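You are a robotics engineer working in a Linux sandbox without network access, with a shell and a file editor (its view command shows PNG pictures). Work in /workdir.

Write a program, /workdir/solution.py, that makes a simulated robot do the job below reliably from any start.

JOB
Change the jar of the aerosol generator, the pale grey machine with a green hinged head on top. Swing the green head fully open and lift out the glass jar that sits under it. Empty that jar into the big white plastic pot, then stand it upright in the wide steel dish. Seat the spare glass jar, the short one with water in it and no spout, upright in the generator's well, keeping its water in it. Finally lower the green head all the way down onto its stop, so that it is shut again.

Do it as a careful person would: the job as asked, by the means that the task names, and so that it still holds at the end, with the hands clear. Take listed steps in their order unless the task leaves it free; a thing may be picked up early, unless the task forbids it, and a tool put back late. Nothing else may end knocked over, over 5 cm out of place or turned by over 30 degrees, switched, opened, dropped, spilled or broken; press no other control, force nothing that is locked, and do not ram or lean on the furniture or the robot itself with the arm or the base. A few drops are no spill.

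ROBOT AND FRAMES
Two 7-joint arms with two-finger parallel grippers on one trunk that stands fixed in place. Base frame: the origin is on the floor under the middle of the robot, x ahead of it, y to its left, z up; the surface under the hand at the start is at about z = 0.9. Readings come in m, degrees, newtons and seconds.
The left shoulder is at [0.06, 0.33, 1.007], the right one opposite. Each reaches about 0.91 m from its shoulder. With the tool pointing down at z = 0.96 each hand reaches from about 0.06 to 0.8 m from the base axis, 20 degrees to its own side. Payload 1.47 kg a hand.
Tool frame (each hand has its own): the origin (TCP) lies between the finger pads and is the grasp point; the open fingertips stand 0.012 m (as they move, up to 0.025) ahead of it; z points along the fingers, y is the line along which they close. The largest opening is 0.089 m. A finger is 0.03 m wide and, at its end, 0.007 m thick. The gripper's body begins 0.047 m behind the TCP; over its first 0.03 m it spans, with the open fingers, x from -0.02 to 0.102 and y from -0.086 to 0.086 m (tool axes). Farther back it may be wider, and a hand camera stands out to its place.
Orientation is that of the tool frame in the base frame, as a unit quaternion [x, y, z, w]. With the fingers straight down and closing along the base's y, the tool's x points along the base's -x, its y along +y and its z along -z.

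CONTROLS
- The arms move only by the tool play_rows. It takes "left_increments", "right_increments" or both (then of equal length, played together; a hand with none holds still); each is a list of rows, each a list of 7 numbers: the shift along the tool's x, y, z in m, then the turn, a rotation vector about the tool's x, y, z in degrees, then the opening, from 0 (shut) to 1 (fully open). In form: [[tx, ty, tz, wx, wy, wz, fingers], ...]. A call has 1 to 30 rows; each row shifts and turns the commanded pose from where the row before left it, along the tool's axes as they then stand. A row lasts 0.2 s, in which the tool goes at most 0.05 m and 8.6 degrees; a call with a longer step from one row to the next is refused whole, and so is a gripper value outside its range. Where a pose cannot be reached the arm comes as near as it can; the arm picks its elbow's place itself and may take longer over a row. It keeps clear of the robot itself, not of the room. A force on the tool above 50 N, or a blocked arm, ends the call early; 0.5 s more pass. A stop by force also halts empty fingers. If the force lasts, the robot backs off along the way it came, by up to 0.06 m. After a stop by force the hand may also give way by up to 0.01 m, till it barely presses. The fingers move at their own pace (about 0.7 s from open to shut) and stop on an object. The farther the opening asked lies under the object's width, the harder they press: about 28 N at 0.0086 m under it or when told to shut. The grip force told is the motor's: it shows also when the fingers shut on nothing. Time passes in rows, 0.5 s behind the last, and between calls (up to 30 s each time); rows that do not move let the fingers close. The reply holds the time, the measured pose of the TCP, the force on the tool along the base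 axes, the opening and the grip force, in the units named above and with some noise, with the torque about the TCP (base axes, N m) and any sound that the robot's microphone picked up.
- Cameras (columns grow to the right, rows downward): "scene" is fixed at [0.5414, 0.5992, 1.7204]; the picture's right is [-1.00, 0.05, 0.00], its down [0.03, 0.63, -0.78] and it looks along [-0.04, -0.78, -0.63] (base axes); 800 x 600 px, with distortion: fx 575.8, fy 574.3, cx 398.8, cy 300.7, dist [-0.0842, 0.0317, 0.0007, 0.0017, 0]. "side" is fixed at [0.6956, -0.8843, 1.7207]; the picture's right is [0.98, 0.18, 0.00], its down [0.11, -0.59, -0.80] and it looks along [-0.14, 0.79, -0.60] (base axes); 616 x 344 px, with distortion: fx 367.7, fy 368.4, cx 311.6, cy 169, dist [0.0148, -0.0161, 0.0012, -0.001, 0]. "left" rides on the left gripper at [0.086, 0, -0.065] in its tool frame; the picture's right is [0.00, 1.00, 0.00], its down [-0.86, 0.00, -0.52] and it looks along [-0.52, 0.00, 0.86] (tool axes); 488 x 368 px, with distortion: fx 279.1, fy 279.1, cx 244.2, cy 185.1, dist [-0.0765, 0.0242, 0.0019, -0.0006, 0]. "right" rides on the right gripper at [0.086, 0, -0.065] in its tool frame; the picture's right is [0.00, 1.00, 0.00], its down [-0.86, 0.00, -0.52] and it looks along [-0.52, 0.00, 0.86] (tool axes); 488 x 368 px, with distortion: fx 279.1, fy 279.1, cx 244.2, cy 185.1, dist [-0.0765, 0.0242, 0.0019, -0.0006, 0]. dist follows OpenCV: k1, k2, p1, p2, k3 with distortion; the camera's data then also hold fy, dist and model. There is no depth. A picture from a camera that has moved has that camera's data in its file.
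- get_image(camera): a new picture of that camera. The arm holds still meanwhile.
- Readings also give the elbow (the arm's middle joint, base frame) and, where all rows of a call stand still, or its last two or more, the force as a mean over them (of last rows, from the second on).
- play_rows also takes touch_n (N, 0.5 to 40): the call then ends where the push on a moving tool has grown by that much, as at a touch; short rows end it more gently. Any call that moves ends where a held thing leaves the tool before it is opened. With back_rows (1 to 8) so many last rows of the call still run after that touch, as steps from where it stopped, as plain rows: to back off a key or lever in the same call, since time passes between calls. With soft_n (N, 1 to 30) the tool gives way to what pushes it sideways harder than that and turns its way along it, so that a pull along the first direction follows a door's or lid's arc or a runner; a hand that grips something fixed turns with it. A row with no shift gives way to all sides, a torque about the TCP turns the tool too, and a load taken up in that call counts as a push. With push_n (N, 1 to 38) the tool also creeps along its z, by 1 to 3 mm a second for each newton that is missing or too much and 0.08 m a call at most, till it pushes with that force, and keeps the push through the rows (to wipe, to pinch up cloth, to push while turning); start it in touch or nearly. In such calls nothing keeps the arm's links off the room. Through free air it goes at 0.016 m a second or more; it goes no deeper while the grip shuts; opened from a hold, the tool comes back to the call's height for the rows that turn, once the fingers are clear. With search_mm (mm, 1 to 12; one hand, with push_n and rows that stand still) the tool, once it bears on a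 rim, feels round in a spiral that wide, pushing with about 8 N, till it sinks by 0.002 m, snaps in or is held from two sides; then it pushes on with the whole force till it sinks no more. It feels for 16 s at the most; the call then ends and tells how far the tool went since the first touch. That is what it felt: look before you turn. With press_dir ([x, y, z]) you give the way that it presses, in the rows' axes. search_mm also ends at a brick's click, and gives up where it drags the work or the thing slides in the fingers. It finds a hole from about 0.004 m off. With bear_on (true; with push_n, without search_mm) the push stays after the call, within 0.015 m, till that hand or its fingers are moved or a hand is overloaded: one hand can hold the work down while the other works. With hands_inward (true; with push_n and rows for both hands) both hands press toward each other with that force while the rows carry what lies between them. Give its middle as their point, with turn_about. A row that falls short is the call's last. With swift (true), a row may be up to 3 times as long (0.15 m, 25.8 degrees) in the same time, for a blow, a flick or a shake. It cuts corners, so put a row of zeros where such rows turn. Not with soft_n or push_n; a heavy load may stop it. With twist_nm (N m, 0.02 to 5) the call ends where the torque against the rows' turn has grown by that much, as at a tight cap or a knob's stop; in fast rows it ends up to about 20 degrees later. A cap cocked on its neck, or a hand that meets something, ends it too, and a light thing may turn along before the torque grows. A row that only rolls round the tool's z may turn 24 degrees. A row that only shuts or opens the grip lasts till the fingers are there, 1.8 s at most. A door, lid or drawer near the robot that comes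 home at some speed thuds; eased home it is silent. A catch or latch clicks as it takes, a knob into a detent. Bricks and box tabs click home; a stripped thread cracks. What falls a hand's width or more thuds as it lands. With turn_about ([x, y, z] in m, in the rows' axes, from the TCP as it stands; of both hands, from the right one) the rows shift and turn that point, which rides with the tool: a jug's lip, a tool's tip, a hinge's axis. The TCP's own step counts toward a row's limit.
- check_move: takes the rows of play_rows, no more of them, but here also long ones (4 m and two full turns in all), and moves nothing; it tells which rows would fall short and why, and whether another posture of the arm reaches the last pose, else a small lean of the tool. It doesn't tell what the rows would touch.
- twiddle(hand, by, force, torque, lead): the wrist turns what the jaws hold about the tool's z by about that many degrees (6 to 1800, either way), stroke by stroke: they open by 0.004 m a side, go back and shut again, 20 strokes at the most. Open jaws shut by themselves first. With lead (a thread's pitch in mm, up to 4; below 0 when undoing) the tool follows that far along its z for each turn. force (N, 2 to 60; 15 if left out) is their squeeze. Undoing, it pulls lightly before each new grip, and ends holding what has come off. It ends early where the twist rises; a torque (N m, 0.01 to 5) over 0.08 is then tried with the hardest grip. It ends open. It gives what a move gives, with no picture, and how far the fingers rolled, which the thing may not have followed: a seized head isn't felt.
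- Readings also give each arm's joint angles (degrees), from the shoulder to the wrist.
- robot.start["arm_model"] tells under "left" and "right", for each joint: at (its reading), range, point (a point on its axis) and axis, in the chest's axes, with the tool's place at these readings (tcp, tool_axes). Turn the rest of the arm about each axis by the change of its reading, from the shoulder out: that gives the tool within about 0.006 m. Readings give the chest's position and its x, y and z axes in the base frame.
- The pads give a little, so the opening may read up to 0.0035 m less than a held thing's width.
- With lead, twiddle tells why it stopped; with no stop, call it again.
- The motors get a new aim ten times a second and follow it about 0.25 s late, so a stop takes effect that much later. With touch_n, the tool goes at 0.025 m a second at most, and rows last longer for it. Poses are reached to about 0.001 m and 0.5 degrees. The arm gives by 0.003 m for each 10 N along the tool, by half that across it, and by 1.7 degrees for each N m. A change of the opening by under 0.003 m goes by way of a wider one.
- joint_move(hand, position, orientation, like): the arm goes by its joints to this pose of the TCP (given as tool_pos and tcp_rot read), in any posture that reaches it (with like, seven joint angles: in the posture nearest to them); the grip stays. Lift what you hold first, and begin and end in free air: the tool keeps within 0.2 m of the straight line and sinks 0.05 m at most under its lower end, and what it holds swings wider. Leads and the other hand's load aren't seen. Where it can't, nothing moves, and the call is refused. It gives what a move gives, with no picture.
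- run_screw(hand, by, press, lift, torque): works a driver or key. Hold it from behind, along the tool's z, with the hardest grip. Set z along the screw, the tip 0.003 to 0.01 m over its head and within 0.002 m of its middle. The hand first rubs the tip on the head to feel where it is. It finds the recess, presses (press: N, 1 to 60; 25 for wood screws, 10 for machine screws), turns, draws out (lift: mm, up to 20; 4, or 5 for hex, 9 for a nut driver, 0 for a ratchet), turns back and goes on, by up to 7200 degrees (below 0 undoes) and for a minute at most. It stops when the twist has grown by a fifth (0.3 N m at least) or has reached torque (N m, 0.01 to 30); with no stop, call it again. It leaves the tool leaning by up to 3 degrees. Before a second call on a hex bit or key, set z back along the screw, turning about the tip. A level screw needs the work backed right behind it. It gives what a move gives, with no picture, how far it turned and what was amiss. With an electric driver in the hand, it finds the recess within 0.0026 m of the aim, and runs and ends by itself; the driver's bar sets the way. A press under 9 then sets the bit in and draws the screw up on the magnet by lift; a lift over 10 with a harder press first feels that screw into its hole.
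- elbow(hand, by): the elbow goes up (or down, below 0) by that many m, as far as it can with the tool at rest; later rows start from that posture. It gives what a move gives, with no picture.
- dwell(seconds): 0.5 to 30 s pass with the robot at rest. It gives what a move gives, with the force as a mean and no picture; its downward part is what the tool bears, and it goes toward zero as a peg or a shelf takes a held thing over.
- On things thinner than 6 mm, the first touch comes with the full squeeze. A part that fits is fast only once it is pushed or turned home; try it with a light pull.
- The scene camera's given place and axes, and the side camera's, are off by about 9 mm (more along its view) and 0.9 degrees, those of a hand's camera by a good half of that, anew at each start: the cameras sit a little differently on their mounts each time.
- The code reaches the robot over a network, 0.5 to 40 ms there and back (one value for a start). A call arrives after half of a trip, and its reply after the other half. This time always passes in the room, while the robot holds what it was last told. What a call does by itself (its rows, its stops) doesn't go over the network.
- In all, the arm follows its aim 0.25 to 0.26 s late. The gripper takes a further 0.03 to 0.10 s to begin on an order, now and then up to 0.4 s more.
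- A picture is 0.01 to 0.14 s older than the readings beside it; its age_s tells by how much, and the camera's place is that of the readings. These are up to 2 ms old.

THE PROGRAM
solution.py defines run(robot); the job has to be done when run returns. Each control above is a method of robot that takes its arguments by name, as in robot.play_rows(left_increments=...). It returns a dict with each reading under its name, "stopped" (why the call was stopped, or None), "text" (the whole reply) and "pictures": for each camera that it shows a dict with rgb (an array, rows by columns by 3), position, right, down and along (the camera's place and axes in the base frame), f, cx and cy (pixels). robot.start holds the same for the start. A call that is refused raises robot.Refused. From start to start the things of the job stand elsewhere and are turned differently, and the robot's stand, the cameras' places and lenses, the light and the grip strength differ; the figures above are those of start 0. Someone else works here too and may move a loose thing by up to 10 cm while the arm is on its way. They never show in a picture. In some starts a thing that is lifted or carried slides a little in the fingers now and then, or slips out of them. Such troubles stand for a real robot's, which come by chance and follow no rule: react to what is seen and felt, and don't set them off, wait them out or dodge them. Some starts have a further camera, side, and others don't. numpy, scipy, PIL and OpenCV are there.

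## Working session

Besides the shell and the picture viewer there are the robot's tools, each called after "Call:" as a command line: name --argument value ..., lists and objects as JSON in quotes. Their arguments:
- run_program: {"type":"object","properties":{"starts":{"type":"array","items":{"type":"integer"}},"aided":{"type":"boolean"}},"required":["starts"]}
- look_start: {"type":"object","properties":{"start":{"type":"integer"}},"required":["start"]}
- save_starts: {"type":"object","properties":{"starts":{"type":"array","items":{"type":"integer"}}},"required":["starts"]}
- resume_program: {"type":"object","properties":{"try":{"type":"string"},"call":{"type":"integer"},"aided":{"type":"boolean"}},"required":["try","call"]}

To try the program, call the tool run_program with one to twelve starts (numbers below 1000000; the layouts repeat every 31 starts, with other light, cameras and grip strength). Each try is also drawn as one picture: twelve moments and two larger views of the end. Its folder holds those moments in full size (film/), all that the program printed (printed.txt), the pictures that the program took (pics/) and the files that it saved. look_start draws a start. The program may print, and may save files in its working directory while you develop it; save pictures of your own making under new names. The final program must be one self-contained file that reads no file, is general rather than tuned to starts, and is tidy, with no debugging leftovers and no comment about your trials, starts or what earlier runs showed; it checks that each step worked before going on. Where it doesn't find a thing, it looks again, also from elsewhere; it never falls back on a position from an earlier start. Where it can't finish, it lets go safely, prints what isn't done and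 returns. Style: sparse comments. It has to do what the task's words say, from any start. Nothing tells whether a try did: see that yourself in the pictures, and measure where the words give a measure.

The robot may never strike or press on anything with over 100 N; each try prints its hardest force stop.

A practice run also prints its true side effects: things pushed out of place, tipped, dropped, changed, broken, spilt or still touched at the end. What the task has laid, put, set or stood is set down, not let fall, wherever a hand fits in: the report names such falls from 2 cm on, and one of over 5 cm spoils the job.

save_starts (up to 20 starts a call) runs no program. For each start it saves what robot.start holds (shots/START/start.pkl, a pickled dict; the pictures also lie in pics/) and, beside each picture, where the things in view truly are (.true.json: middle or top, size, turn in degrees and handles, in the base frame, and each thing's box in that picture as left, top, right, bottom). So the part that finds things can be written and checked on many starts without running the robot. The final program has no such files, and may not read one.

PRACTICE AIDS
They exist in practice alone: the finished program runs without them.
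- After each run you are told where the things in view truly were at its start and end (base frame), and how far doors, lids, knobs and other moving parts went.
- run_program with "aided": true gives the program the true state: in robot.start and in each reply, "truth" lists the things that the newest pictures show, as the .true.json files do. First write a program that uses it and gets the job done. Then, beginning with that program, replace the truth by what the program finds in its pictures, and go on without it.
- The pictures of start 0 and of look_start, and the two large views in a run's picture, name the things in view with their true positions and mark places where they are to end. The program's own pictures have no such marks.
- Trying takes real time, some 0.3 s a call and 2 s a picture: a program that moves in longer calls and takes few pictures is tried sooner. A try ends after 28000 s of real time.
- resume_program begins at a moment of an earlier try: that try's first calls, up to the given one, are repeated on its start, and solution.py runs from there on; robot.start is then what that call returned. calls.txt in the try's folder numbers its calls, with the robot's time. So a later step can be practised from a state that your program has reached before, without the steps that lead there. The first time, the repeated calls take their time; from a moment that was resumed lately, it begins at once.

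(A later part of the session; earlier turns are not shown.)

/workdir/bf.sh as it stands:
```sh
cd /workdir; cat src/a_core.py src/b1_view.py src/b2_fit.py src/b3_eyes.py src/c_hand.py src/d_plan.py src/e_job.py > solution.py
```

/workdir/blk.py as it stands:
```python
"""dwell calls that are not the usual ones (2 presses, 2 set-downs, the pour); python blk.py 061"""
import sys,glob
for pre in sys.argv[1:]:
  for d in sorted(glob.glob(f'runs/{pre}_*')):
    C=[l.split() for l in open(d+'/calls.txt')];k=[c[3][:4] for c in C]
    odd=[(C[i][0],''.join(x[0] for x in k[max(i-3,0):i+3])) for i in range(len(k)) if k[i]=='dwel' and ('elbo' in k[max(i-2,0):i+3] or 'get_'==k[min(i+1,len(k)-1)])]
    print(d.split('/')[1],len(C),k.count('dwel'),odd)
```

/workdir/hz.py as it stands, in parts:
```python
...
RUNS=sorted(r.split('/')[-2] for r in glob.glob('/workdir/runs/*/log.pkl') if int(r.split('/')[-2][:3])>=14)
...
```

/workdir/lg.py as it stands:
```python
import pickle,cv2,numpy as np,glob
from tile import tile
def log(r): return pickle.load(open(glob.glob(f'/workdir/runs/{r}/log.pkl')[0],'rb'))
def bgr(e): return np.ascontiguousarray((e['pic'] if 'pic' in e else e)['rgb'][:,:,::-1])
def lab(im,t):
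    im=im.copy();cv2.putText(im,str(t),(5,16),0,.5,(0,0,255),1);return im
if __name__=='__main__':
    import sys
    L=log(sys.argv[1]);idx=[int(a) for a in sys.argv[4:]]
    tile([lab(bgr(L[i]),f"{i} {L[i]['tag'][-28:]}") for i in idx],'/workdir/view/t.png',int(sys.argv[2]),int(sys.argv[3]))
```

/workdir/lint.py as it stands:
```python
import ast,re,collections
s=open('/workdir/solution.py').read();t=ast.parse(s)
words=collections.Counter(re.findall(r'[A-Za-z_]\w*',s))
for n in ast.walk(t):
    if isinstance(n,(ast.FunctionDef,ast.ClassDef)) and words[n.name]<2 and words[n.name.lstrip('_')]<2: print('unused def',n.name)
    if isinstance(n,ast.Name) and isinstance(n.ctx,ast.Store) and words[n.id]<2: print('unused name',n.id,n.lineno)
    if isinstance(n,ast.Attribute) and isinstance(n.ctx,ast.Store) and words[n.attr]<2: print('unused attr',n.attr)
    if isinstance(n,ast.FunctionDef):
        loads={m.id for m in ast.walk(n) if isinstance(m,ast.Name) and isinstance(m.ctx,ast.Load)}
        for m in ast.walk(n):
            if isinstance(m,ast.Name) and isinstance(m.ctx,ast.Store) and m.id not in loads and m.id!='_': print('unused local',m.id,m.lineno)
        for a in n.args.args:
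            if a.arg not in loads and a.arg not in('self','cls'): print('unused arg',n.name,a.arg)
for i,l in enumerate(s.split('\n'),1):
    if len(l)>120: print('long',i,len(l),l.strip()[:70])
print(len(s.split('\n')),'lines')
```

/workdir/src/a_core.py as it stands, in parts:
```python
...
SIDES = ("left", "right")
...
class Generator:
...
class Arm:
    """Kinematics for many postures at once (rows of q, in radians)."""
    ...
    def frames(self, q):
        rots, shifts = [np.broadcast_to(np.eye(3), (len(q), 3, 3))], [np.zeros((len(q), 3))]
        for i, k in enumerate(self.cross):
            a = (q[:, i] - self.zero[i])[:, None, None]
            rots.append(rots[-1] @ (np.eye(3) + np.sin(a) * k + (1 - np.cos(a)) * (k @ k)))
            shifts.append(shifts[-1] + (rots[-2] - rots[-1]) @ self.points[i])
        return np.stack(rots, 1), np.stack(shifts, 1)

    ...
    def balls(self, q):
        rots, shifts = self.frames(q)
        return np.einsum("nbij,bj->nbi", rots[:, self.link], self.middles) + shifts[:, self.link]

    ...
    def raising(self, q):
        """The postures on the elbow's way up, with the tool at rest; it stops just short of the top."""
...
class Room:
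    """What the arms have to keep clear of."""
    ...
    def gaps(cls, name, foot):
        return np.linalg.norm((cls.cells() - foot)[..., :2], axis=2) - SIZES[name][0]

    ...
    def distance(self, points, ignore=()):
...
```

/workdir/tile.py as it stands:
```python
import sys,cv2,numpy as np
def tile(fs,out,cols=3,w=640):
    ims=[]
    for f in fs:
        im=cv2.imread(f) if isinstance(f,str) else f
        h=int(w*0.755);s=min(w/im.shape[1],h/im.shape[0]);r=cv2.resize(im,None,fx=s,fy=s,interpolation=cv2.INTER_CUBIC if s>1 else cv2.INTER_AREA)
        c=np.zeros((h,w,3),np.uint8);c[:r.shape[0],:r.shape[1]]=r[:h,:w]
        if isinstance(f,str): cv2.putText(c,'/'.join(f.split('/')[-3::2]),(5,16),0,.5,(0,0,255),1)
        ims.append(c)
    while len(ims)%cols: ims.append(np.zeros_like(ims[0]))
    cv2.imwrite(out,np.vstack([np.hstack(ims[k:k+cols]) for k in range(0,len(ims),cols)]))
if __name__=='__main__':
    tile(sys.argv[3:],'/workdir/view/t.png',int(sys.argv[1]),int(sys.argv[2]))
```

Call:
run_program --starts '[1060,1062,284,285,287,267,271,304]' --aided true

```text
start 1060: the program ran to its end; ended at 347 s after 189 calls; force stops 0; side effects: none; picture: runs/069_start1060/film.png
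truly, at the start (base frame, m): generator head middle [0.724, -0.24, 1.091], turned to -0.0 degrees (shut 0.0, open 100.0); generator jar middle [0.705, -0.24, 1.039], turned -90.0 degrees; waste water pot middle [0.313, -0.592, 0.965], turned 169.0 degrees; steel parts dish middle [0.292, -0.285, 0.921], turned -72.0 degrees; spare jar middle [0.304, 0.023, 0.939], turned 88.0 degrees; well of the generator top [0.705, -0.24, 1.0], turned -90.0 degrees; weighing dish middle [0.48, 0.265, 0.912], turned -90.0 degrees; stirring spoon middle [0.54, 0.41, 0.907], turned -83.0 degrees; salt pot middle [0.52, 0.16, 0.93], turned -90.0 degrees; lab oven heat dial middle [0.509, 0.575, 0.972], turned to 0.0 degrees (shut 0.0, open 270.0); lab balance tare button middle [0.661, 0.28, 0.961], slid to -0.0 (shut 0.0, open 0.002); beaker middle [0.5, 0.05, 0.947], turned -90.0 degrees; cleaner spray trigger middle [0.713, 0.13, 1.125], turned to -0.0 degrees (shut 0.0, open 20.0); lab oven door middle [0.527, 0.731, 1.255], turned to 0.0 degrees (shut 0.0, open 110.0)
truly, at the end (base frame, m): generator head middle [0.724, -0.24, 1.091], turned to -0.0 degrees (shut 0.0, open 100.0); generator jar middle [0.294, -0.284, 0.953], turned -153.0 degrees; waste water pot middle [0.313, -0.592, 0.965], turned 169.0 degrees; steel parts dish middle [0.292, -0.285, 0.921], turned -72.0 degrees; spare jar middle [0.705, -0.239, 1.039], turned 7.0 degrees; well of the generator top [0.705, -0.24, 1.0], turned -90.0 degrees; lab oven door middle [0.527, 0.731, 1.255], turned to 0.0 degrees (shut 0.0, open 110.0)
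truly, parts that move: generator head turns from 0 (shut) to 100 (open) degrees: -0 at the start, -0 to 100 on the way, -0 at the end; lab oven heat dial turns from 0 (shut) to 270 (open) degrees: 0 at the start, 0 to 0 on the way, 0 at the end; lab balance tare button slides from 0 (shut) to 2 (open) mm: -0 at the start, -0 to -0 on the way, -0 at the end; cleaner spray trigger turns from 0 (shut) to 20 (open) degrees: -0 at the start, -0 to -0 on the way, -0 at the end; lab oven door turns from 0 (shut) to 110 (open) degrees: 0 at the start, 0 to 0 on the way, 0 at the end; generator switch turns from -12 (shut) to 12 (open) degrees: -12 at the start, -12 to -12 on the way, -12 at the end; fan speed dial turns from -120 (shut) to 120 (open) degrees: -120 at the start, -120 to -120 on the way, -120 at the end; fan switch turns from -12 (shut) to 12 (open) degrees: -12 at the start, -12 to -12 on the way, -12 at the end
cpu 58 pics 46
least gaps [(31, 71, 6, ['swing_head', 'move']), (31, 72, 6, ['swing_head', 'set_fingers'])]

start 1062: the program ran to its end; ended at 361 s after 194 calls; force stops 0; side effects: none; picture: runs/069_start1062/film.png
truly, at the start (base frame, m): generator head middle [0.724, -0.04, 1.091], turned to -0.0 degrees (shut 0.0, open 100.0); generator jar middle [0.705, -0.04, 1.039], turned -90.0 degrees; waste water pot middle [0.233, -0.448, 0.965], turned -3.0 degrees; steel parts dish middle [0.251, 0.062, 0.921], turned 95.0 degrees; spare jar middle [0.535, 0.117, 0.939], turned -167.0 degrees; well of the generator top [0.705, -0.04, 1.0], turned -90.0 degrees; beaker middle [0.5, 0.25, 0.947], turned -90.0 degrees; salt pot middle [0.52, 0.36, 0.93], turned -90.0 degrees; weighing dish middle [0.48, 0.465, 0.912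], turned -90.0 degrees; cleaner spray trigger middle [0.713, 0.33, 1.125], turned to -0.0 degrees (shut 0.0, open 20.0); flask of salt water middle [0.64, 0.24, 0.972], turned -90.0 degrees
truly, at the end (base frame, m): generator head middle [0.724, -0.04, 1.091], turned to -0.0 degrees (shut 0.0, open 100.0); generator jar middle [0.251, 0.062, 0.953], turned -27.0 degrees; waste water pot middle [0.233, -0.448, 0.965], turned -3.0 degrees; steel parts dish middle [0.251, 0.062, 0.921], turned 95.0 degrees; spare jar middle [0.705, -0.041, 1.039], turned 168.0 degrees; well of the generator top [0.705, -0.04, 1.0], turned -90.0 degrees
truly, parts that move: generator head turns from 0 (shut) to 100 (open) degrees: -0 at the start, -0 to 100 on the way, -0 at the end; cleaner spray trigger turns from 0 (shut) to 20 (open) degrees: -0 at the start, -0 to -0 on the way, -0 at the end; lab oven door turns from 0 (shut) to 110 (open) degrees: 0 at the start, 0 to 0 on the way, 0 at the end; lab oven heat dial turns from 0 (shut) to 270 (open) degrees: 0 at the start, 0 to 0 on the way, 0 at the end; lab balance side door slides from 0 (shut) to 108 (open) mm: 0 at the start, 0 to 0 on the way, 0 at the end; lab balance tare button slides from 0 (shut) to 2 (open) mm: -0 at the start, -0 to -0 on the way, -0 at the end; generator switch turns from -12 (shut) to 12 (open) degrees: -12 at the start, -12 to -12 on the way, -12 at the end; fan speed dial turns from -120 (shut) to 120 (open) degrees: -120 at the start, -120 to -120 on the way, -120 at the end
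reach 91 right 2.9 [0.0, 0.8, 0.8, 0.1] pit30 pic-12 pou-111 asi10 dow46
cpu 68 pics 46
least gaps [(43, 144, 6, ['take', 'close_in', 'move']), (43, 145, 6, ['take', 'close_in', 'set_fingers'])]

start 284: the program ran to its end; ended at 336 s after 190 calls; force stops 0; side effects: none; picture: runs/069_start284/film.png
truly, at the start (base frame, m): generator head middle [0.824, 0.16, 1.091], turned to -0.0 degrees (shut 0.0, open 100.0); generator jar middle [0.805, 0.16, 1.039], turned -90.0 degrees; waste water pot middle [0.419, -0.165, 0.965], turned -91.0 degrees; steel parts dish middle [0.384, 0.103, 0.921], turned -25.0 degrees; spare jar middle [0.558, 0.319, 0.939], turned 95.0 degrees; well of the generator top [0.805, 0.16, 1.0], turned -90.0 degrees; absolute filter middle [0.595, -0.31, 0.95], turned -86.0 degrees; coarse filter middle [0.615, -0.405, 0.95], turned -99.0 degrees; clogged filter middle [0.62, -0.22, 0.95], turned -77.0 degrees
truly, at the end (base frame, m): generator head middle [0.824, 0.16, 1.091], turned to -0.0 degrees (shut 0.0, open 100.0); generator jar middle [0.385, 0.103, 0.953], turned -72.0 degrees; waste water pot middle [0.419, -0.165, 0.965], turned -91.0 degrees; steel parts dish middle [0.384, 0.103, 0.921], turned -25.0 degrees; spare jar middle [0.806, 0.16, 1.039], turned 69.0 degrees; well of the generator top [0.805, 0.16, 1.0], turned -90.0 degrees
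truly, parts that move: generator head turns from 0 (shut) to 100 (open) degrees: -0 at the start, -0 to 100 on the way, -0 at the end; cleaner spray trigger turns from 0 (shut) to 20 (open) degrees: -0 at the start, -0 to -0 on the way, -0 at the end; generator switch turns from -12 (shut) to 12 (open) degrees: -12 at the start, -12 to -12 on the way, -12 at the end; fan speed dial turns from -120 (shut) to 120 (open) degrees: -120 at the start, -120 to -120 on the way, -120 at the end; fan switch turns from -12 (shut) to 12 (open) degrees: -12 at the start, -12 to -12 on the way, -12 at the end; top drawer slides from 0 (shut) to 475 (open) mm: 0 at the start, 0 to 0 on the way, 0 at the end; second drawer slides from 0 (shut) to 475 (open) mm: 0 at the start, 0 to 0 on the way, 0 at the end
cpu 58 pics 46
least gaps [(51, 190, 2, ['park', 'travel', 'raise_elbow']), (52, 59, 2, ['travel', 'leg', 'move'])]

start 285: the program ran to its end; ended at 331 s after 185 calls; force stops 0; side effects: none; picture: runs/069_start285/film.png
truly, at the start (base frame, m): generator head middle [0.724, -0.24, 1.091], turned to -0.0 degrees (shut 0.0, open 100.0); generator jar middle [0.705, -0.24, 1.039], turned -90.0 degrees; waste water pot middle [0.313, -0.592, 0.965], turned 169.0 degrees; steel parts dish middle [0.292, -0.285, 0.921], turned -72.0 degrees; spare jar middle [0.304, 0.023, 0.939], turned 88.0 degrees; well of the generator top [0.705, -0.24, 1.0], turned -90.0 degrees; weighing dish middle [0.48, 0.265, 0.912], turned -90.0 degrees; stirring spoon middle [0.54, 0.41, 0.907], turned -83.0 degrees; salt pot middle [0.52, 0.16, 0.93], turned -90.0 degrees; lab oven heat dial middle [0.509, 0.575, 0.972], turned to 0.0 degrees (shut 0.0, open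 270.0); lab balance tare button middle [0.661, 0.28, 0.961], slid to -0.0 (shut 0.0, open 0.002); beaker middle [0.5, 0.05, 0.947], turned -90.0 degrees; cleaner spray trigger middle [0.713, 0.13, 1.125], turned to -0.0 degrees (shut 0.0, open 20.0); lab oven door middle [0.527, 0.731, 1.255], turned to 0.0 degrees (shut 0.0, open 110.0)
truly, at the end (base frame, m): generator head middle [0.724, -0.24, 1.091], turned to -0.0 degrees (shut 0.0, open 100.0); generator jar middle [0.293, -0.285, 0.953], turned -148.0 degrees; waste water pot middle [0.313, -0.592, 0.965], turned 169.0 degrees; steel parts dish middle [0.292, -0.285, 0.921], turned -72.0 degrees; spare jar middle [0.705, -0.24, 1.039], turned 6.0 degrees; well of the generator top [0.705, -0.24, 1.0], turned -90.0 degrees; lab oven door middle [0.527, 0.731, 1.255], turned to 0.0 degrees (shut 0.0, open 110.0)
truly, parts that move: generator head turns from 0 (shut) to 100 (open) degrees: -0 at the start, -0 to 100 on the way, -0 at the end; lab oven heat dial turns from 0 (shut) to 270 (open) degrees: 0 at the start, 0 to 0 on the way, 0 at the end; lab balance tare button slides from 0 (shut) to 2 (open) mm: -0 at the start, -0 to -0 on the way, -0 at the end; cleaner spray trigger turns from 0 (shut) to 20 (open) degrees: -0 at the start, -0 to -0 on the way, -0 at the end; lab oven door turns from 0 (shut) to 110 (open) degrees: 0 at the start, 0 to 0 on the way, 0 at the end; generator switch turns from -12 (shut) to 12 (open) degrees: -12 at the start, -12 to -12 on the way, -12 at the end; fan speed dial turns from -120 (shut) to 120 (open) degrees: -120 at the start, -120 to -120 on the way, -120 at the end; fan switch turns from -12 (shut) to 12 (open) degrees: -12 at the start, -12 to -12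 on the way, -12 at the end
  views ['s', 's', 'l', 'l', 'l', 'l', 'r', 'r', 'r']
cpu 55 pics 45
least gaps [(40, 170, 5, ['swing_head', 'set_fingers']), (41, 169, 5, ['swing_head', 'move'])]

start 287: the program ran to its end; ended at 367 s after 193 calls; force stops 0; side effects: none; picture: runs/069_start287/film.png
truly, at the start (base frame, m): generator head middle [0.724, -0.04, 1.091], turned to -0.0 degrees (shut 0.0, open 100.0); generator jar middle [0.705, -0.04, 1.039], turned -90.0 degrees; waste water pot middle [0.233, -0.448, 0.965], turned -3.0 degrees; steel parts dish middle [0.251, 0.062, 0.921], turned 95.0 degrees; spare jar middle [0.535, 0.117, 0.939], turned -167.0 degrees; well of the generator top [0.705, -0.04, 1.0], turned -90.0 degrees; beaker middle [0.5, 0.25, 0.947], turned -90.0 degrees; salt pot middle [0.52, 0.36, 0.93], turned -90.0 degrees; weighing dish middle [0.48, 0.465, 0.912], turned -90.0 degrees; cleaner spray trigger middle [0.713, 0.33, 1.125], turned to -0.0 degrees (shut 0.0, open 20.0); flask of salt water middle [0.64, 0.24, 0.972], turned -90.0 degrees
truly, at the end (base frame, m): generator head middle [0.724, -0.04, 1.091], turned to -0.0 degrees (shut 0.0, open 100.0); generator jar middle [0.251, 0.061, 0.953], turned 5.0 degrees; waste water pot middle [0.233, -0.448, 0.965], turned -3.0 degrees; steel parts dish middle [0.251, 0.062, 0.921], turned 95.0 degrees; spare jar middle [0.705, -0.039, 1.039], turned 167.0 degrees; well of the generator top [0.705, -0.04, 1.0], turned -90.0 degrees
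truly, parts that move: generator head turns from 0 (shut) to 100 (open) degrees: -0 at the start, -0 to 100 on the way, -0 at the end; cleaner spray trigger turns from 0 (shut) to 20 (open) degrees: -0 at the start, -0 to -0 on the way, -0 at the end; generator switch turns from -12 (shut) to 12 (open) degrees: -12 at the start, -12 to -12 on the way, -12 at the end; fan speed dial turns from -120 (shut) to 120 (open) degrees: -120 at the start, -120 to -120 on the way, -120 at the end; fan switch turns from -12 (shut) to 12 (open) degrees: -12 at the start, -12 to -12 on the way, -12 at the end; lab balance side door slides from 0 (shut) to 108 (open) mm: 0 at the start, 0 to 0 on the way, 0 at the end; lab balance tare button slides from 0 (shut) to 2 (open) mm: -0 at the start, -0 to -0 on the way, -0 at the end
cpu 68 pics 46
least gaps [(42, 144, 6, ['take', 'close_in', 'move']), (42, 145, 6, ['take', 'close_in', 'set_fingers'])]

start 267: the program ran to its end; ended at 389 s after 201 calls; force stops 0; side effects: none; picture: runs/069_start267/film.png
truly, at the start (base frame, m): generator head middle [0.724, -0.14, 1.091], turned to -0.0 degrees (shut 0.0, open 100.0); generator jar middle [0.705, -0.14, 1.039], turned -90.0 degrees; waste water pot middle [0.286, -0.578, 0.965], turned -106.0 degrees; steel parts dish middle [0.248, -0.005, 0.921], turned -91.0 degrees; spare jar middle [0.304, -0.178, 0.939], turned -142.0 degrees; well of the generator top [0.705, -0.14, 1.0], turned -90.0 degrees; weighing dish middle [0.48, 0.365, 0.912], turned -90.0 degrees; salt pot middle [0.52, 0.26, 0.93], turned -90.0 degrees; beaker middle [0.5, 0.15, 0.947], turned -90.0 degrees; cleaner spray trigger middle [0.713, 0.23, 1.125], turned to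 -0.0 degrees (shut 0.0, open 20.0); stirring spoon middle [0.54, 0.51, 0.907], turned -83.0 degrees; lab balance tare button middle [0.662, 0.38, 0.961], slid to -0.0 (shut 0.0, open 0.002)
truly, at the end (base frame, m): generator head middle [0.724, -0.14, 1.091], turned to -0.0 degrees (shut 0.0, open 100.0); generator jar middle [0.246, -0.003, 0.953], turned -24.0 degrees; waste water pot middle [0.286, -0.578, 0.965], turned -106.0 degrees; steel parts dish middle [0.248, -0.005, 0.921], turned -91.0 degrees; spare jar middle [0.707, -0.141, 1.039], turned -59.0 degrees; well of the generator top [0.705, -0.14, 1.0], turned -90.0 degrees; lab oven door middle [0.527, 0.831, 1.255], turned to 0.0 degrees (shut 0.0, open 110.0)
truly, parts that move: generator head turns from 0 (shut) to 100 (open) degrees: -0 at the start, -0 to 100 on the way, -0 at the end; cleaner spray trigger turns from 0 (shut) to 20 (open) degrees: -0 at the start, -0 to -0 on the way, -0 at the end; lab balance tare button slides from 0 (shut) to 2 (open) mm: -0 at the start, -0 to -0 on the way, -0 at the end; lab oven door turns from 0 (shut) to 110 (open) degrees: 0 at the start, 0 to 0 on the way, 0 at the end; lab oven heat dial turns from 0 (shut) to 270 (open) degrees: 0 at the start, 0 to 0 on the way, 0 at the end; generator switch turns from -12 (shut) to 12 (open) degrees: -12 at the start, -12 to -12 on the way, -12 at the end; fan speed dial turns from -120 (shut) to 120 (open) degrees: -120 at the start, -120 to -120 on the way, -120 at the end; fan switch turns from -12 (shut) to 12 (open) degrees: -12 at the start, -12 to -12 on the way, -12 at the end
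  UNWIND 193 1.7 [0.0, 0.0, 0.0, 0.3] 
cpu 72 pics 46
least gaps [(52, 135, 2, ['park', 'travel', 'raise_elbow']), (54, 167, 2, ['park', 'travel', 'raise_elbow'])]

start 271: the program ran to its end; ended at 373 s after 197 calls; force stops 0; side effects: none; picture: runs/069_start271/film.png
truly, at the start (base frame, m): generator head middle [0.724, 0.16, 1.091], turned to -0.0 degrees (shut 0.0, open 100.0); generator jar middle [0.705, 0.16, 1.039], turned -90.0 degrees; waste water pot middle [0.245, -0.093, 0.965], turned 31.0 degrees; steel parts dish middle [0.348, 0.076, 0.921], turned 180.0 degrees; spare jar middle [0.203, 0.349, 0.939], turned -155.0 degrees; well of the generator top [0.705, 0.16, 1.0], turned -90.0 degrees; absolute filter middle [0.495, -0.31, 0.95], turned -86.0 degrees; coarse filter middle [0.515, -0.405, 0.95], turned -99.0 degrees; clogged filter middle [0.52, -0.22, 0.95], turned -77.0 degrees; memory card middle [0.48, -0.13, 0.902], turned -78.0 degrees; fan speed dial middle [0.648, -0.212, 0.962], turned to -120.0 degrees (shut -120.0, open 120.0)
truly, at the end (base frame, m): generator head middle [0.724, 0.16, 1.091], turned to -0.0 degrees (shut 0.0, open 100.0); generator jar middle [0.349, 0.075, 0.953], turned 155.0 degrees; waste water pot middle [0.245, -0.093, 0.965], turned 31.0 degrees; steel parts dish middle [0.348, 0.076, 0.921], turned -180.0 degrees; spare jar middle [0.704, 0.159, 1.039], turned -73.0 degrees; well of the generator top [0.705, 0.16, 1.0], turned -90.0 degrees
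truly, parts that move: generator head turns from 0 (shut) to 100 (open) degrees: -0 at the start, -0 to 100 on the way, -0 at the end; fan speed dial turns from -120 (shut) to 120 (open) degrees: -120 at the start, -120 to -120 on the way, -120 at the end; cleaner spray trigger turns from 0 (shut) to 20 (open) degrees: -0 at the start, -0 to -0 on the way, -0 at the end; generator switch turns from -12 (shut) to 12 (open) degrees: -12 at the start, -12 to -12 on the way, -12 at the end; fan switch turns from -12 (shut) to 12 (open) degrees: -12 at the start, -12 to -12 on the way, -12 at the end; lab balance tare button slides from 0 (shut) to 2 (open) mm: -0 at the start, -0 to -0 on the way, -0 at the end; lab balance side door slides from 0 (shut) to 108 (open) mm: 0 at the start, 0 to 0 on the way, 0 at the end
  UNWIND 189 1.4 [0.0, 0.0, 0.0, 0.0] 
cpu 72 pics 46
least gaps [(44, 177, 5, ['swing_head', 'move']), (44, 178, 5, ['swing_head', 'set_fingers'])]

start 304: the program ran to its end; ended at 401 s after 213 calls; force stops 0; side effects: none; picture: runs/069_start304/film.png
truly, at the start (base frame, m): generator head middle [0.774, 0.16, 1.091], turned to -0.0 degrees (shut 0.0, open 100.0); generator jar middle [0.755, 0.16, 1.039], turned -90.0 degrees; waste water pot middle [0.353, -0.121, 0.965], turned 66.0 degrees; steel parts dish middle [0.3, 0.178, 0.921], turned -78.0 degrees; spare jar middle [0.542, 0.295, 0.939], turned -2.0 degrees; well of the generator top [0.755, 0.16, 1.0], turned -90.0 degrees; absolute filter middle [0.545, -0.31, 0.95], turned -86.0 degrees; coarse filter middle [0.565, -0.405, 0.95], turned -99.0 degrees; clogged filter middle [0.57, -0.22, 0.95], turned -77.0 degrees; memory card middle [0.53,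 -0.13, 0.902], turned -78.0 degrees
truly, at the end (base frame, m): generator head middle [0.774, 0.16, 1.091], turned to -0.0 degrees (shut 0.0, open 100.0); generator jar middle [0.299, 0.178, 0.953], turned 106.0 degrees; waste water pot middle [0.353, -0.121, 0.965], turned 66.0 degrees; steel parts dish middle [0.3, 0.178, 0.921], turned -78.0 degrees; spare jar middle [0.758, 0.16, 1.039], turned -8.0 degrees; well of the generator top [0.755, 0.16, 1.0], turned -90.0 degrees
truly, parts that move: generator head turns from 0 (shut) to 100 (open) degrees: -0 at the start, -0 to 100 on the way, -0 at the end; cleaner spray trigger turns from 0 (shut) to 20 (open) degrees: -0 at the start, -0 to -0 on the way, -0 at the end; generator switch turns from -12 (shut) to 12 (open) degrees: -12 at the start, -12 to -12 on the way, -12 at the end; fan speed dial turns from -120 (shut) to 120 (open) degrees: -120 at the start, -120 to -120 on the way, -120 at the end; fan switch turns from -12 (shut) to 12 (open) degrees: -12 at the start, -12 to -12 on the way, -12 at the end
  held 100 [1.0, 3.5, -0.7] h 46 tilt 0/1
 * 193 swing_head.move t 364.7 l [0.6688, 0.1603, 1.101] op 0.0361  ['heard: thud']
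  UNWIND 205 1.7 [0.0, 0.0, 0.0, 0.0] 
cpu 77 pics 51
least gaps [(48, 195, 5, ['swing_head', 'move']), (48, 196, 5, ['swing_head', 'press_home', 'set_fingers'])]
```

```bash
cd /workdir; grep -l "hardest press" runs/069*/printed.txt; grep -h -i "hardest" runs/069*/printed.txt; python blk.py 069; python - <<'EOF'
import lg
L=lg.log('069_start304')
for e in L[1:]: print(e['n'],e['cam'],e['tag'])
EOF
cat wat.py
```

```text
069_start1060 189 9 [('2', 'pdpe'), ('53', 'pdpdgp'), ('56', 'dgpdpe')]
069_start1062 194 7 [('14', 'pepdgp'), ('38', 'pepdgp')]
069_start267 201 7 [('14', 'pdpdgp')]
069_start271 197 8 [('6', 'pepdpe'), ('36', 'pepdpd'), ('38', 'pdpdgp')]
069_start284 190 9 [('6', 'pepdpe'), ('32', 'egpdpe'), ('36', 'pepdpe'), ('56', 'egpdpe')]
069_start285 185 6 [('6', 'pepdpe')]
069_start287 193 8 [('14', 'pdpdgp'), ('36', 'pepdpe')]
069_start304 213 9 [('6', 'pepdpe'), ('32', 'egpdpe'), ('38', 'pepdgp')]
9 scene survey.look_round.take_fixed.take
10 side survey.look_round.take_fixed.take
15 left survey.look_round.look_from.take
20 left survey.look_round.look_from.take
25 left survey.look_round.look_from.take
30 left survey.look_round.look_from.take
39 right survey.look_round.look_from.take
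44 right survey.look_round.look_from.take
49 right survey.look_round.look_from.take
54 right survey.look_round.look_from.take
63 left swing_head.see_head.head.take
65 left swing_head.pinch.see_head.head.take
82 left swing_head.see_head.head.take
88 left handle.take.close_in.look_for_jar.find.take
90 left handle.take.close_in.look_for_jar.find.take
93 left handle.take.close_in.held.take
95 left handle.lift.held.take
97 left handle.lift.held.take
100 left handle.empty.still_there.find.take
101 scene handle.empty.still_there.find.take_fixed.take
102 side handle.empty.still_there.find.take_fixed.take
104 left handle.empty.still_there.find.take
105 scene handle.empty.still_there.find.take_fixed.take
106 side handle.empty.still_there.find.take_fixed.take
113 left handle.empty.shows_water.take
114 left handle.stand_in_dish.held.take
117 left handle.stand_in_dish.still_there.find.take
118 scene handle.stand_in_dish.still_there.find.take_fixed.take
119 side handle.stand_in_dish.still_there.find.take_fixed.take
122 left handle.stand_in_dish.still_there.find.take
123 scene handle.stand_in_dish.still_there.find.take_fixed.take
124 side handle.stand_in_dish.still_there.find.take_fixed.take
130 left handle.look_for_jar.find.take
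137 left handle.take.close_in.look_for_jar.find.take
139 left handle.take.close_in.look_for_jar.find.take
142 left handle.take.close_in.held.take
144 left handle.lift.held.take
150 left handle.look_for_jar.find.take
157 left handle.take.close_in.look_for_jar.find.take
159 left handle.take.close_in.look_for_jar.find.take
162 left handle.take.close_in.held.take
164 left handle.lift.held.take
166 left handle.lift.held.take
169 left handle.seat.bring_over_well.held.take
170 left handle.seat.bring_over_well.well.take
172 left handle.seat.bring_over_well.held.take
178 left handle.look_for_jar.find.take
184 left swing_head.see_head.head.take
186 left swing_head.pinch.see_head.head.take
205 left swing_head.see_head.head.take
"""before pour / after pour / seated spare, per run: python wat.py 048"""
import sys,glob,json,cv2,numpy as np
from tile import tile
ims=[]
for d in sorted(glob.glob(f'runs/{sys.argv[1]}_*')):
    fs=sorted(glob.glob(d+'/pics/*.png'));cam=[f[:-4].split('_')[-1] for f in fs]
    sc=[i for i,c in enumerate(cam) if c=='scene' and i>6]
    # scene pictures while holding: 2 at the pot, then 2 at the dish
    pot2,dish1=sc[-3],sc[-2]
    for i in (pot2-1,pot2+2,len(fs)-4):
        im=cv2.imread(fs[i]).astype(np.float32);im=(im*225/np.percentile(im,98)).clip(0,255).astype(np.uint8)[88:368,104:384].copy()
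        im=cv2.resize(im,(250,250));cv2.putText(im,d.split('start')[1]+' '+fs[i].split('/')[-1][:-4],(3,14),0,.45,(0,0,255),1);ims.append(im)
while len(ims)%6: ims.append(np.zeros_like(ims[0]))
cv2.imwrite('view/t.png',np.vstack([np.hstack(ims[k:k+6]) for k in range(0,len(ims),6)]))
```

```bash
cd /workdir && cat hz.py | head -60; ls runs | wc -l; ls runs/*/log.pkl | wc -l; du -sh runs; df -h . | tail -1
```

```text
"""offline harness"""
import pickle,glob,os,sys,time,numpy as np,cv2
from lg import log,lab
from tile import tile
np.set_printoptions(precision=4,suppress=True,linewidth=200)
exec(''.join(open(f).read() for f in ['/workdir/src/a_core.py']+sorted(glob.glob('/workdir/src/b*.py'))))
RUNS=sorted(r.split('/')[-2] for r in glob.glob('/workdir/runs/*/log.pkl') if int(r.split('/')[-2][:3])>=14)
NAMES={POT:'waste water pot',DISH:'steel parts dish',SPARE:'spare jar',OLD:'generator jar'}
def hand_of(rd,c): return ((np.array(rd[c+'_tool_pos']),Rotation.from_quat(rd[c+'_tcp_rot']).as_matrix()),rd[c+'_opening']) if c in SIDES else None
class Run:
    def __init__(s,name,cal=True):
        s.name=name;s.L=L=log(name);st=L[0]['start'];s.mounts={c:np.zeros(6) for c in st['pictures']}
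        f=f'/workdir/runs/{name}/mounts.pkl'
        if cal and os.path.exists(f):
            for c,m in pickle.load(open(f,'rb')).items(): s.mounts[c][:]=m
        s.T=L[-1]['truth'];s.W=np.array(s.T['well of the generator']['top'],float)
        s.ns=next((i for i,e in enumerate(L) if i and not e['tag'].startswith(('survey','get_bearings','gb.'))),len(L))
    def start(s):
        st=s.L[0]['start'];return [View(c,p,s.mounts[c],hand_of(st,c)) for c,p in st['pictures'].items()]
    def view(s,i):
        e=s.L[i];v=View(e['cam'],e['pic'],s.mounts[e['cam']],hand_of(e['reading'],e['cam']))
        if not hasattr(s,'arms'): s.arms={h:Arm(s.L[0]['start'],h) for h in SIDES}
        for h,a in s.arms.items(): v.mask_balls(np.c_[a.balls(np.radians(e['reading'][h+'_joint angles'])[None])[0],a.radii])
        return v
    def survey(s): return [s.view(i) for i in range(1,s.ns)]
    def idx(s,*tags): return [i for i,e in enumerate(s.L) if i and any(t in e['tag'] for t in tags)]
    def foot(s,i,n):
        t=s.L[i]['truth'].get(NAMES[n]) or s.T[NAMES[n]];return np.array(t['centre'][:2]+[t['centre'][2]-JAR_H/2+.0005 if 'jar' in n else TABLE])
def img(v,gain=True):
    r=v.rgb*(220/np.percentile(v.rgb,98) if gain else 1);return np.ascontiguousarray(r.clip(0,255).astype(np.uint8)[:,:,::-1])
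def draw(im,v,pts,col=(0,0,255),k=1):
    for p in v.project(np.reshape(pts,(-1,3))):
        if abs(p).max()<5000: cv2.circle(im,tuple(int(x) for x in ((p+.5)*k-.5)*16),10,col,-1,cv2.LINE_AA,4)
    return im
245
150
8.5G	runs
/dev/vda        252G   11G   71G  13% /
```

```bash
cd /workdir && cat > t_el6.py <<'EOF'
"""elbow shortfall after raises while carrying, and link gaps at all pictures (aided logs)"""
from hz import *
import gc
out=[];gaps=[]
for name in RUNS:
    if int(name[:3])<33: continue
    try: L=log(name)
    except Exception as e: continue
    if 'start' not in L[0] or 'arm_model' not in L[0]['start']: continue
    arms={h:Arm(L[0]['start'],h) for h in SIDES};prev=''
    for e in L[1:]:
        if e['cam'] not in SIDES: continue
        a=arms[e['cam']];q=np.radians(e['reading'][e['cam']+'_joint angles'])[None]
        t=e['tag'];first=('still_there' in t or 'bring_over_well.held' in t) and t!=prev and 'well' not in prev;prev=t
        if first:
            m=a.raising(q)[-1];h=lambda q:(lambda r,s:r[0,3,2]@a.points[3]+s[0,3,2])(*a.frames(q))
            out.append((round((h(m)-h(q))*1e3),name,e['n'],t.split('.')[1]))
        if e.get('gen') and len(e['feet'])==4:
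            room=Room();room.generator=Generator(e['gen']['well'],e['gen']['yaw'],e['gen']['angle']);room.feet=e['feet'];room.clutter=np.ones(Room.SHAPE,np.float32)
            m=(a.link>=2)&(a.link<7);g=room.distance(a.balls(q)[0][m])-a.radii[m]
            gaps.append((round(g.min()*1e3),int(a.link[m][g.argmin()]),name,e['n'],'.'.join(t.split('.')[-4:-1])))
    del L;gc.collect()
out.sort(reverse=True);print(len(out),out[:12]);gaps.sort();print(len(gaps));[print(g) for g in gaps[:25]]
EOF
timeout 560 python t_el6.py
```

```text
209 [(11, '033_start217', 117, 'stand_in_dish'), (8, '042_start256', 117, 'stand_in_dish'), (8, '035_start229', 100, 'empty'), (7, '046_start256', 129, 'empty'), (7, '036_start234', 121, 'stand_in_dish'), (6, '060_start1054', 117, 'stand_in_dish'), (6, '039_start1005', 117, 'stand_in_dish'), (6, '039_start1005', 100, 'empty'), (6, '036_start234', 104, 'empty'), (6, '036_start233', 149, 'seat'), (6, '036_start231', 100, 'empty'), (5, '069_start271', 104, 'empty')]
2080
(6, 2, '047_start254', 83, 'swing_head.see_head.head')
(7, 2, '047_start254', 65, 'pinch.see_head.head')
(23, 2, '047_start254', 63, 'swing_head.see_head.head')
(26, 2, '042_start256', 156, 'seat.bring_over_well.held')
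(27, 2, '036_start231', 690, 'survey.look_round.look_from')
(30, 2, '036_start231', 984, 'survey.look_round.look_from')
(32, 6, '035_start225', 144, 'close_in.look_for_jar.find')
(33, 6, '035_start225', 147, 'take.close_in.held')
(37, 2, '042_start256', 162, 'handle.look_for_jar.find')
(37, 2, '047_start254', 96, 'handle.lift.held')
(37, 2, '047_start254', 110, 'empty.still_there.find')
(37, 2, '047_start254', 119, 'handle.empty.shows_water')
(37, 2, '047_start254', 120, 'handle.stand_in_dish.held')
(39, 2, '036_start231', 568, 'survey.look_round.look_from')
(39, 2, '036_start231', 629, 'survey.look_round.look_from')
(39, 2, '042_start256', 153, 'seat.bring_over_well.held')
(39, 2, '042_start256', 154, 'seat.bring_over_well.well')
(39, 2, '047_start254', 91, 'close_in.look_for_jar.find')
(39, 2, '047_start254', 94, 'take.close_in.held')
(40, 2, '036_start231', 923, 'survey.look_round.look_from')
(40, 2, '036_start231', 1045, 'survey.look_round.look_from')
(40, 2, '047_start254', 101, 'empty.still_there.find')
(41, 2, '042_start256', 150, 'handle.lift.held')
(41, 2, '047_start254', 89, 'close_in.look_for_jar.find')
(42, 2, '047_start254', 98, 'handle.lift.held')
```

```bash
cd /workdir && sh bf.sh && python lint.py; awk 'length>120' solution.py | wc -l; md5sum solution.py; cp solution.py sol_run070.py; grep -n "open(\|pickle\|truth\|print(" solution.py; ls runs | grep -o "start1[01][0-9][0-9]" | sort -u | tail -12 | tr '\n' ' '
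```

```text
unused def __getitem__
unused def _glare
1799 lines
0
53f71201ce475621077e37eb81d54209  solution.py
1794:            print(f"Held up: {reason}.")
1798:    print(f"Not done: {'; '.join(name for name, _ in steps)}.")
start1052 start1053 start1054 start1055 start1056 start1058 start1059 start1060 start1061 start1062 start1077 start1085 
```

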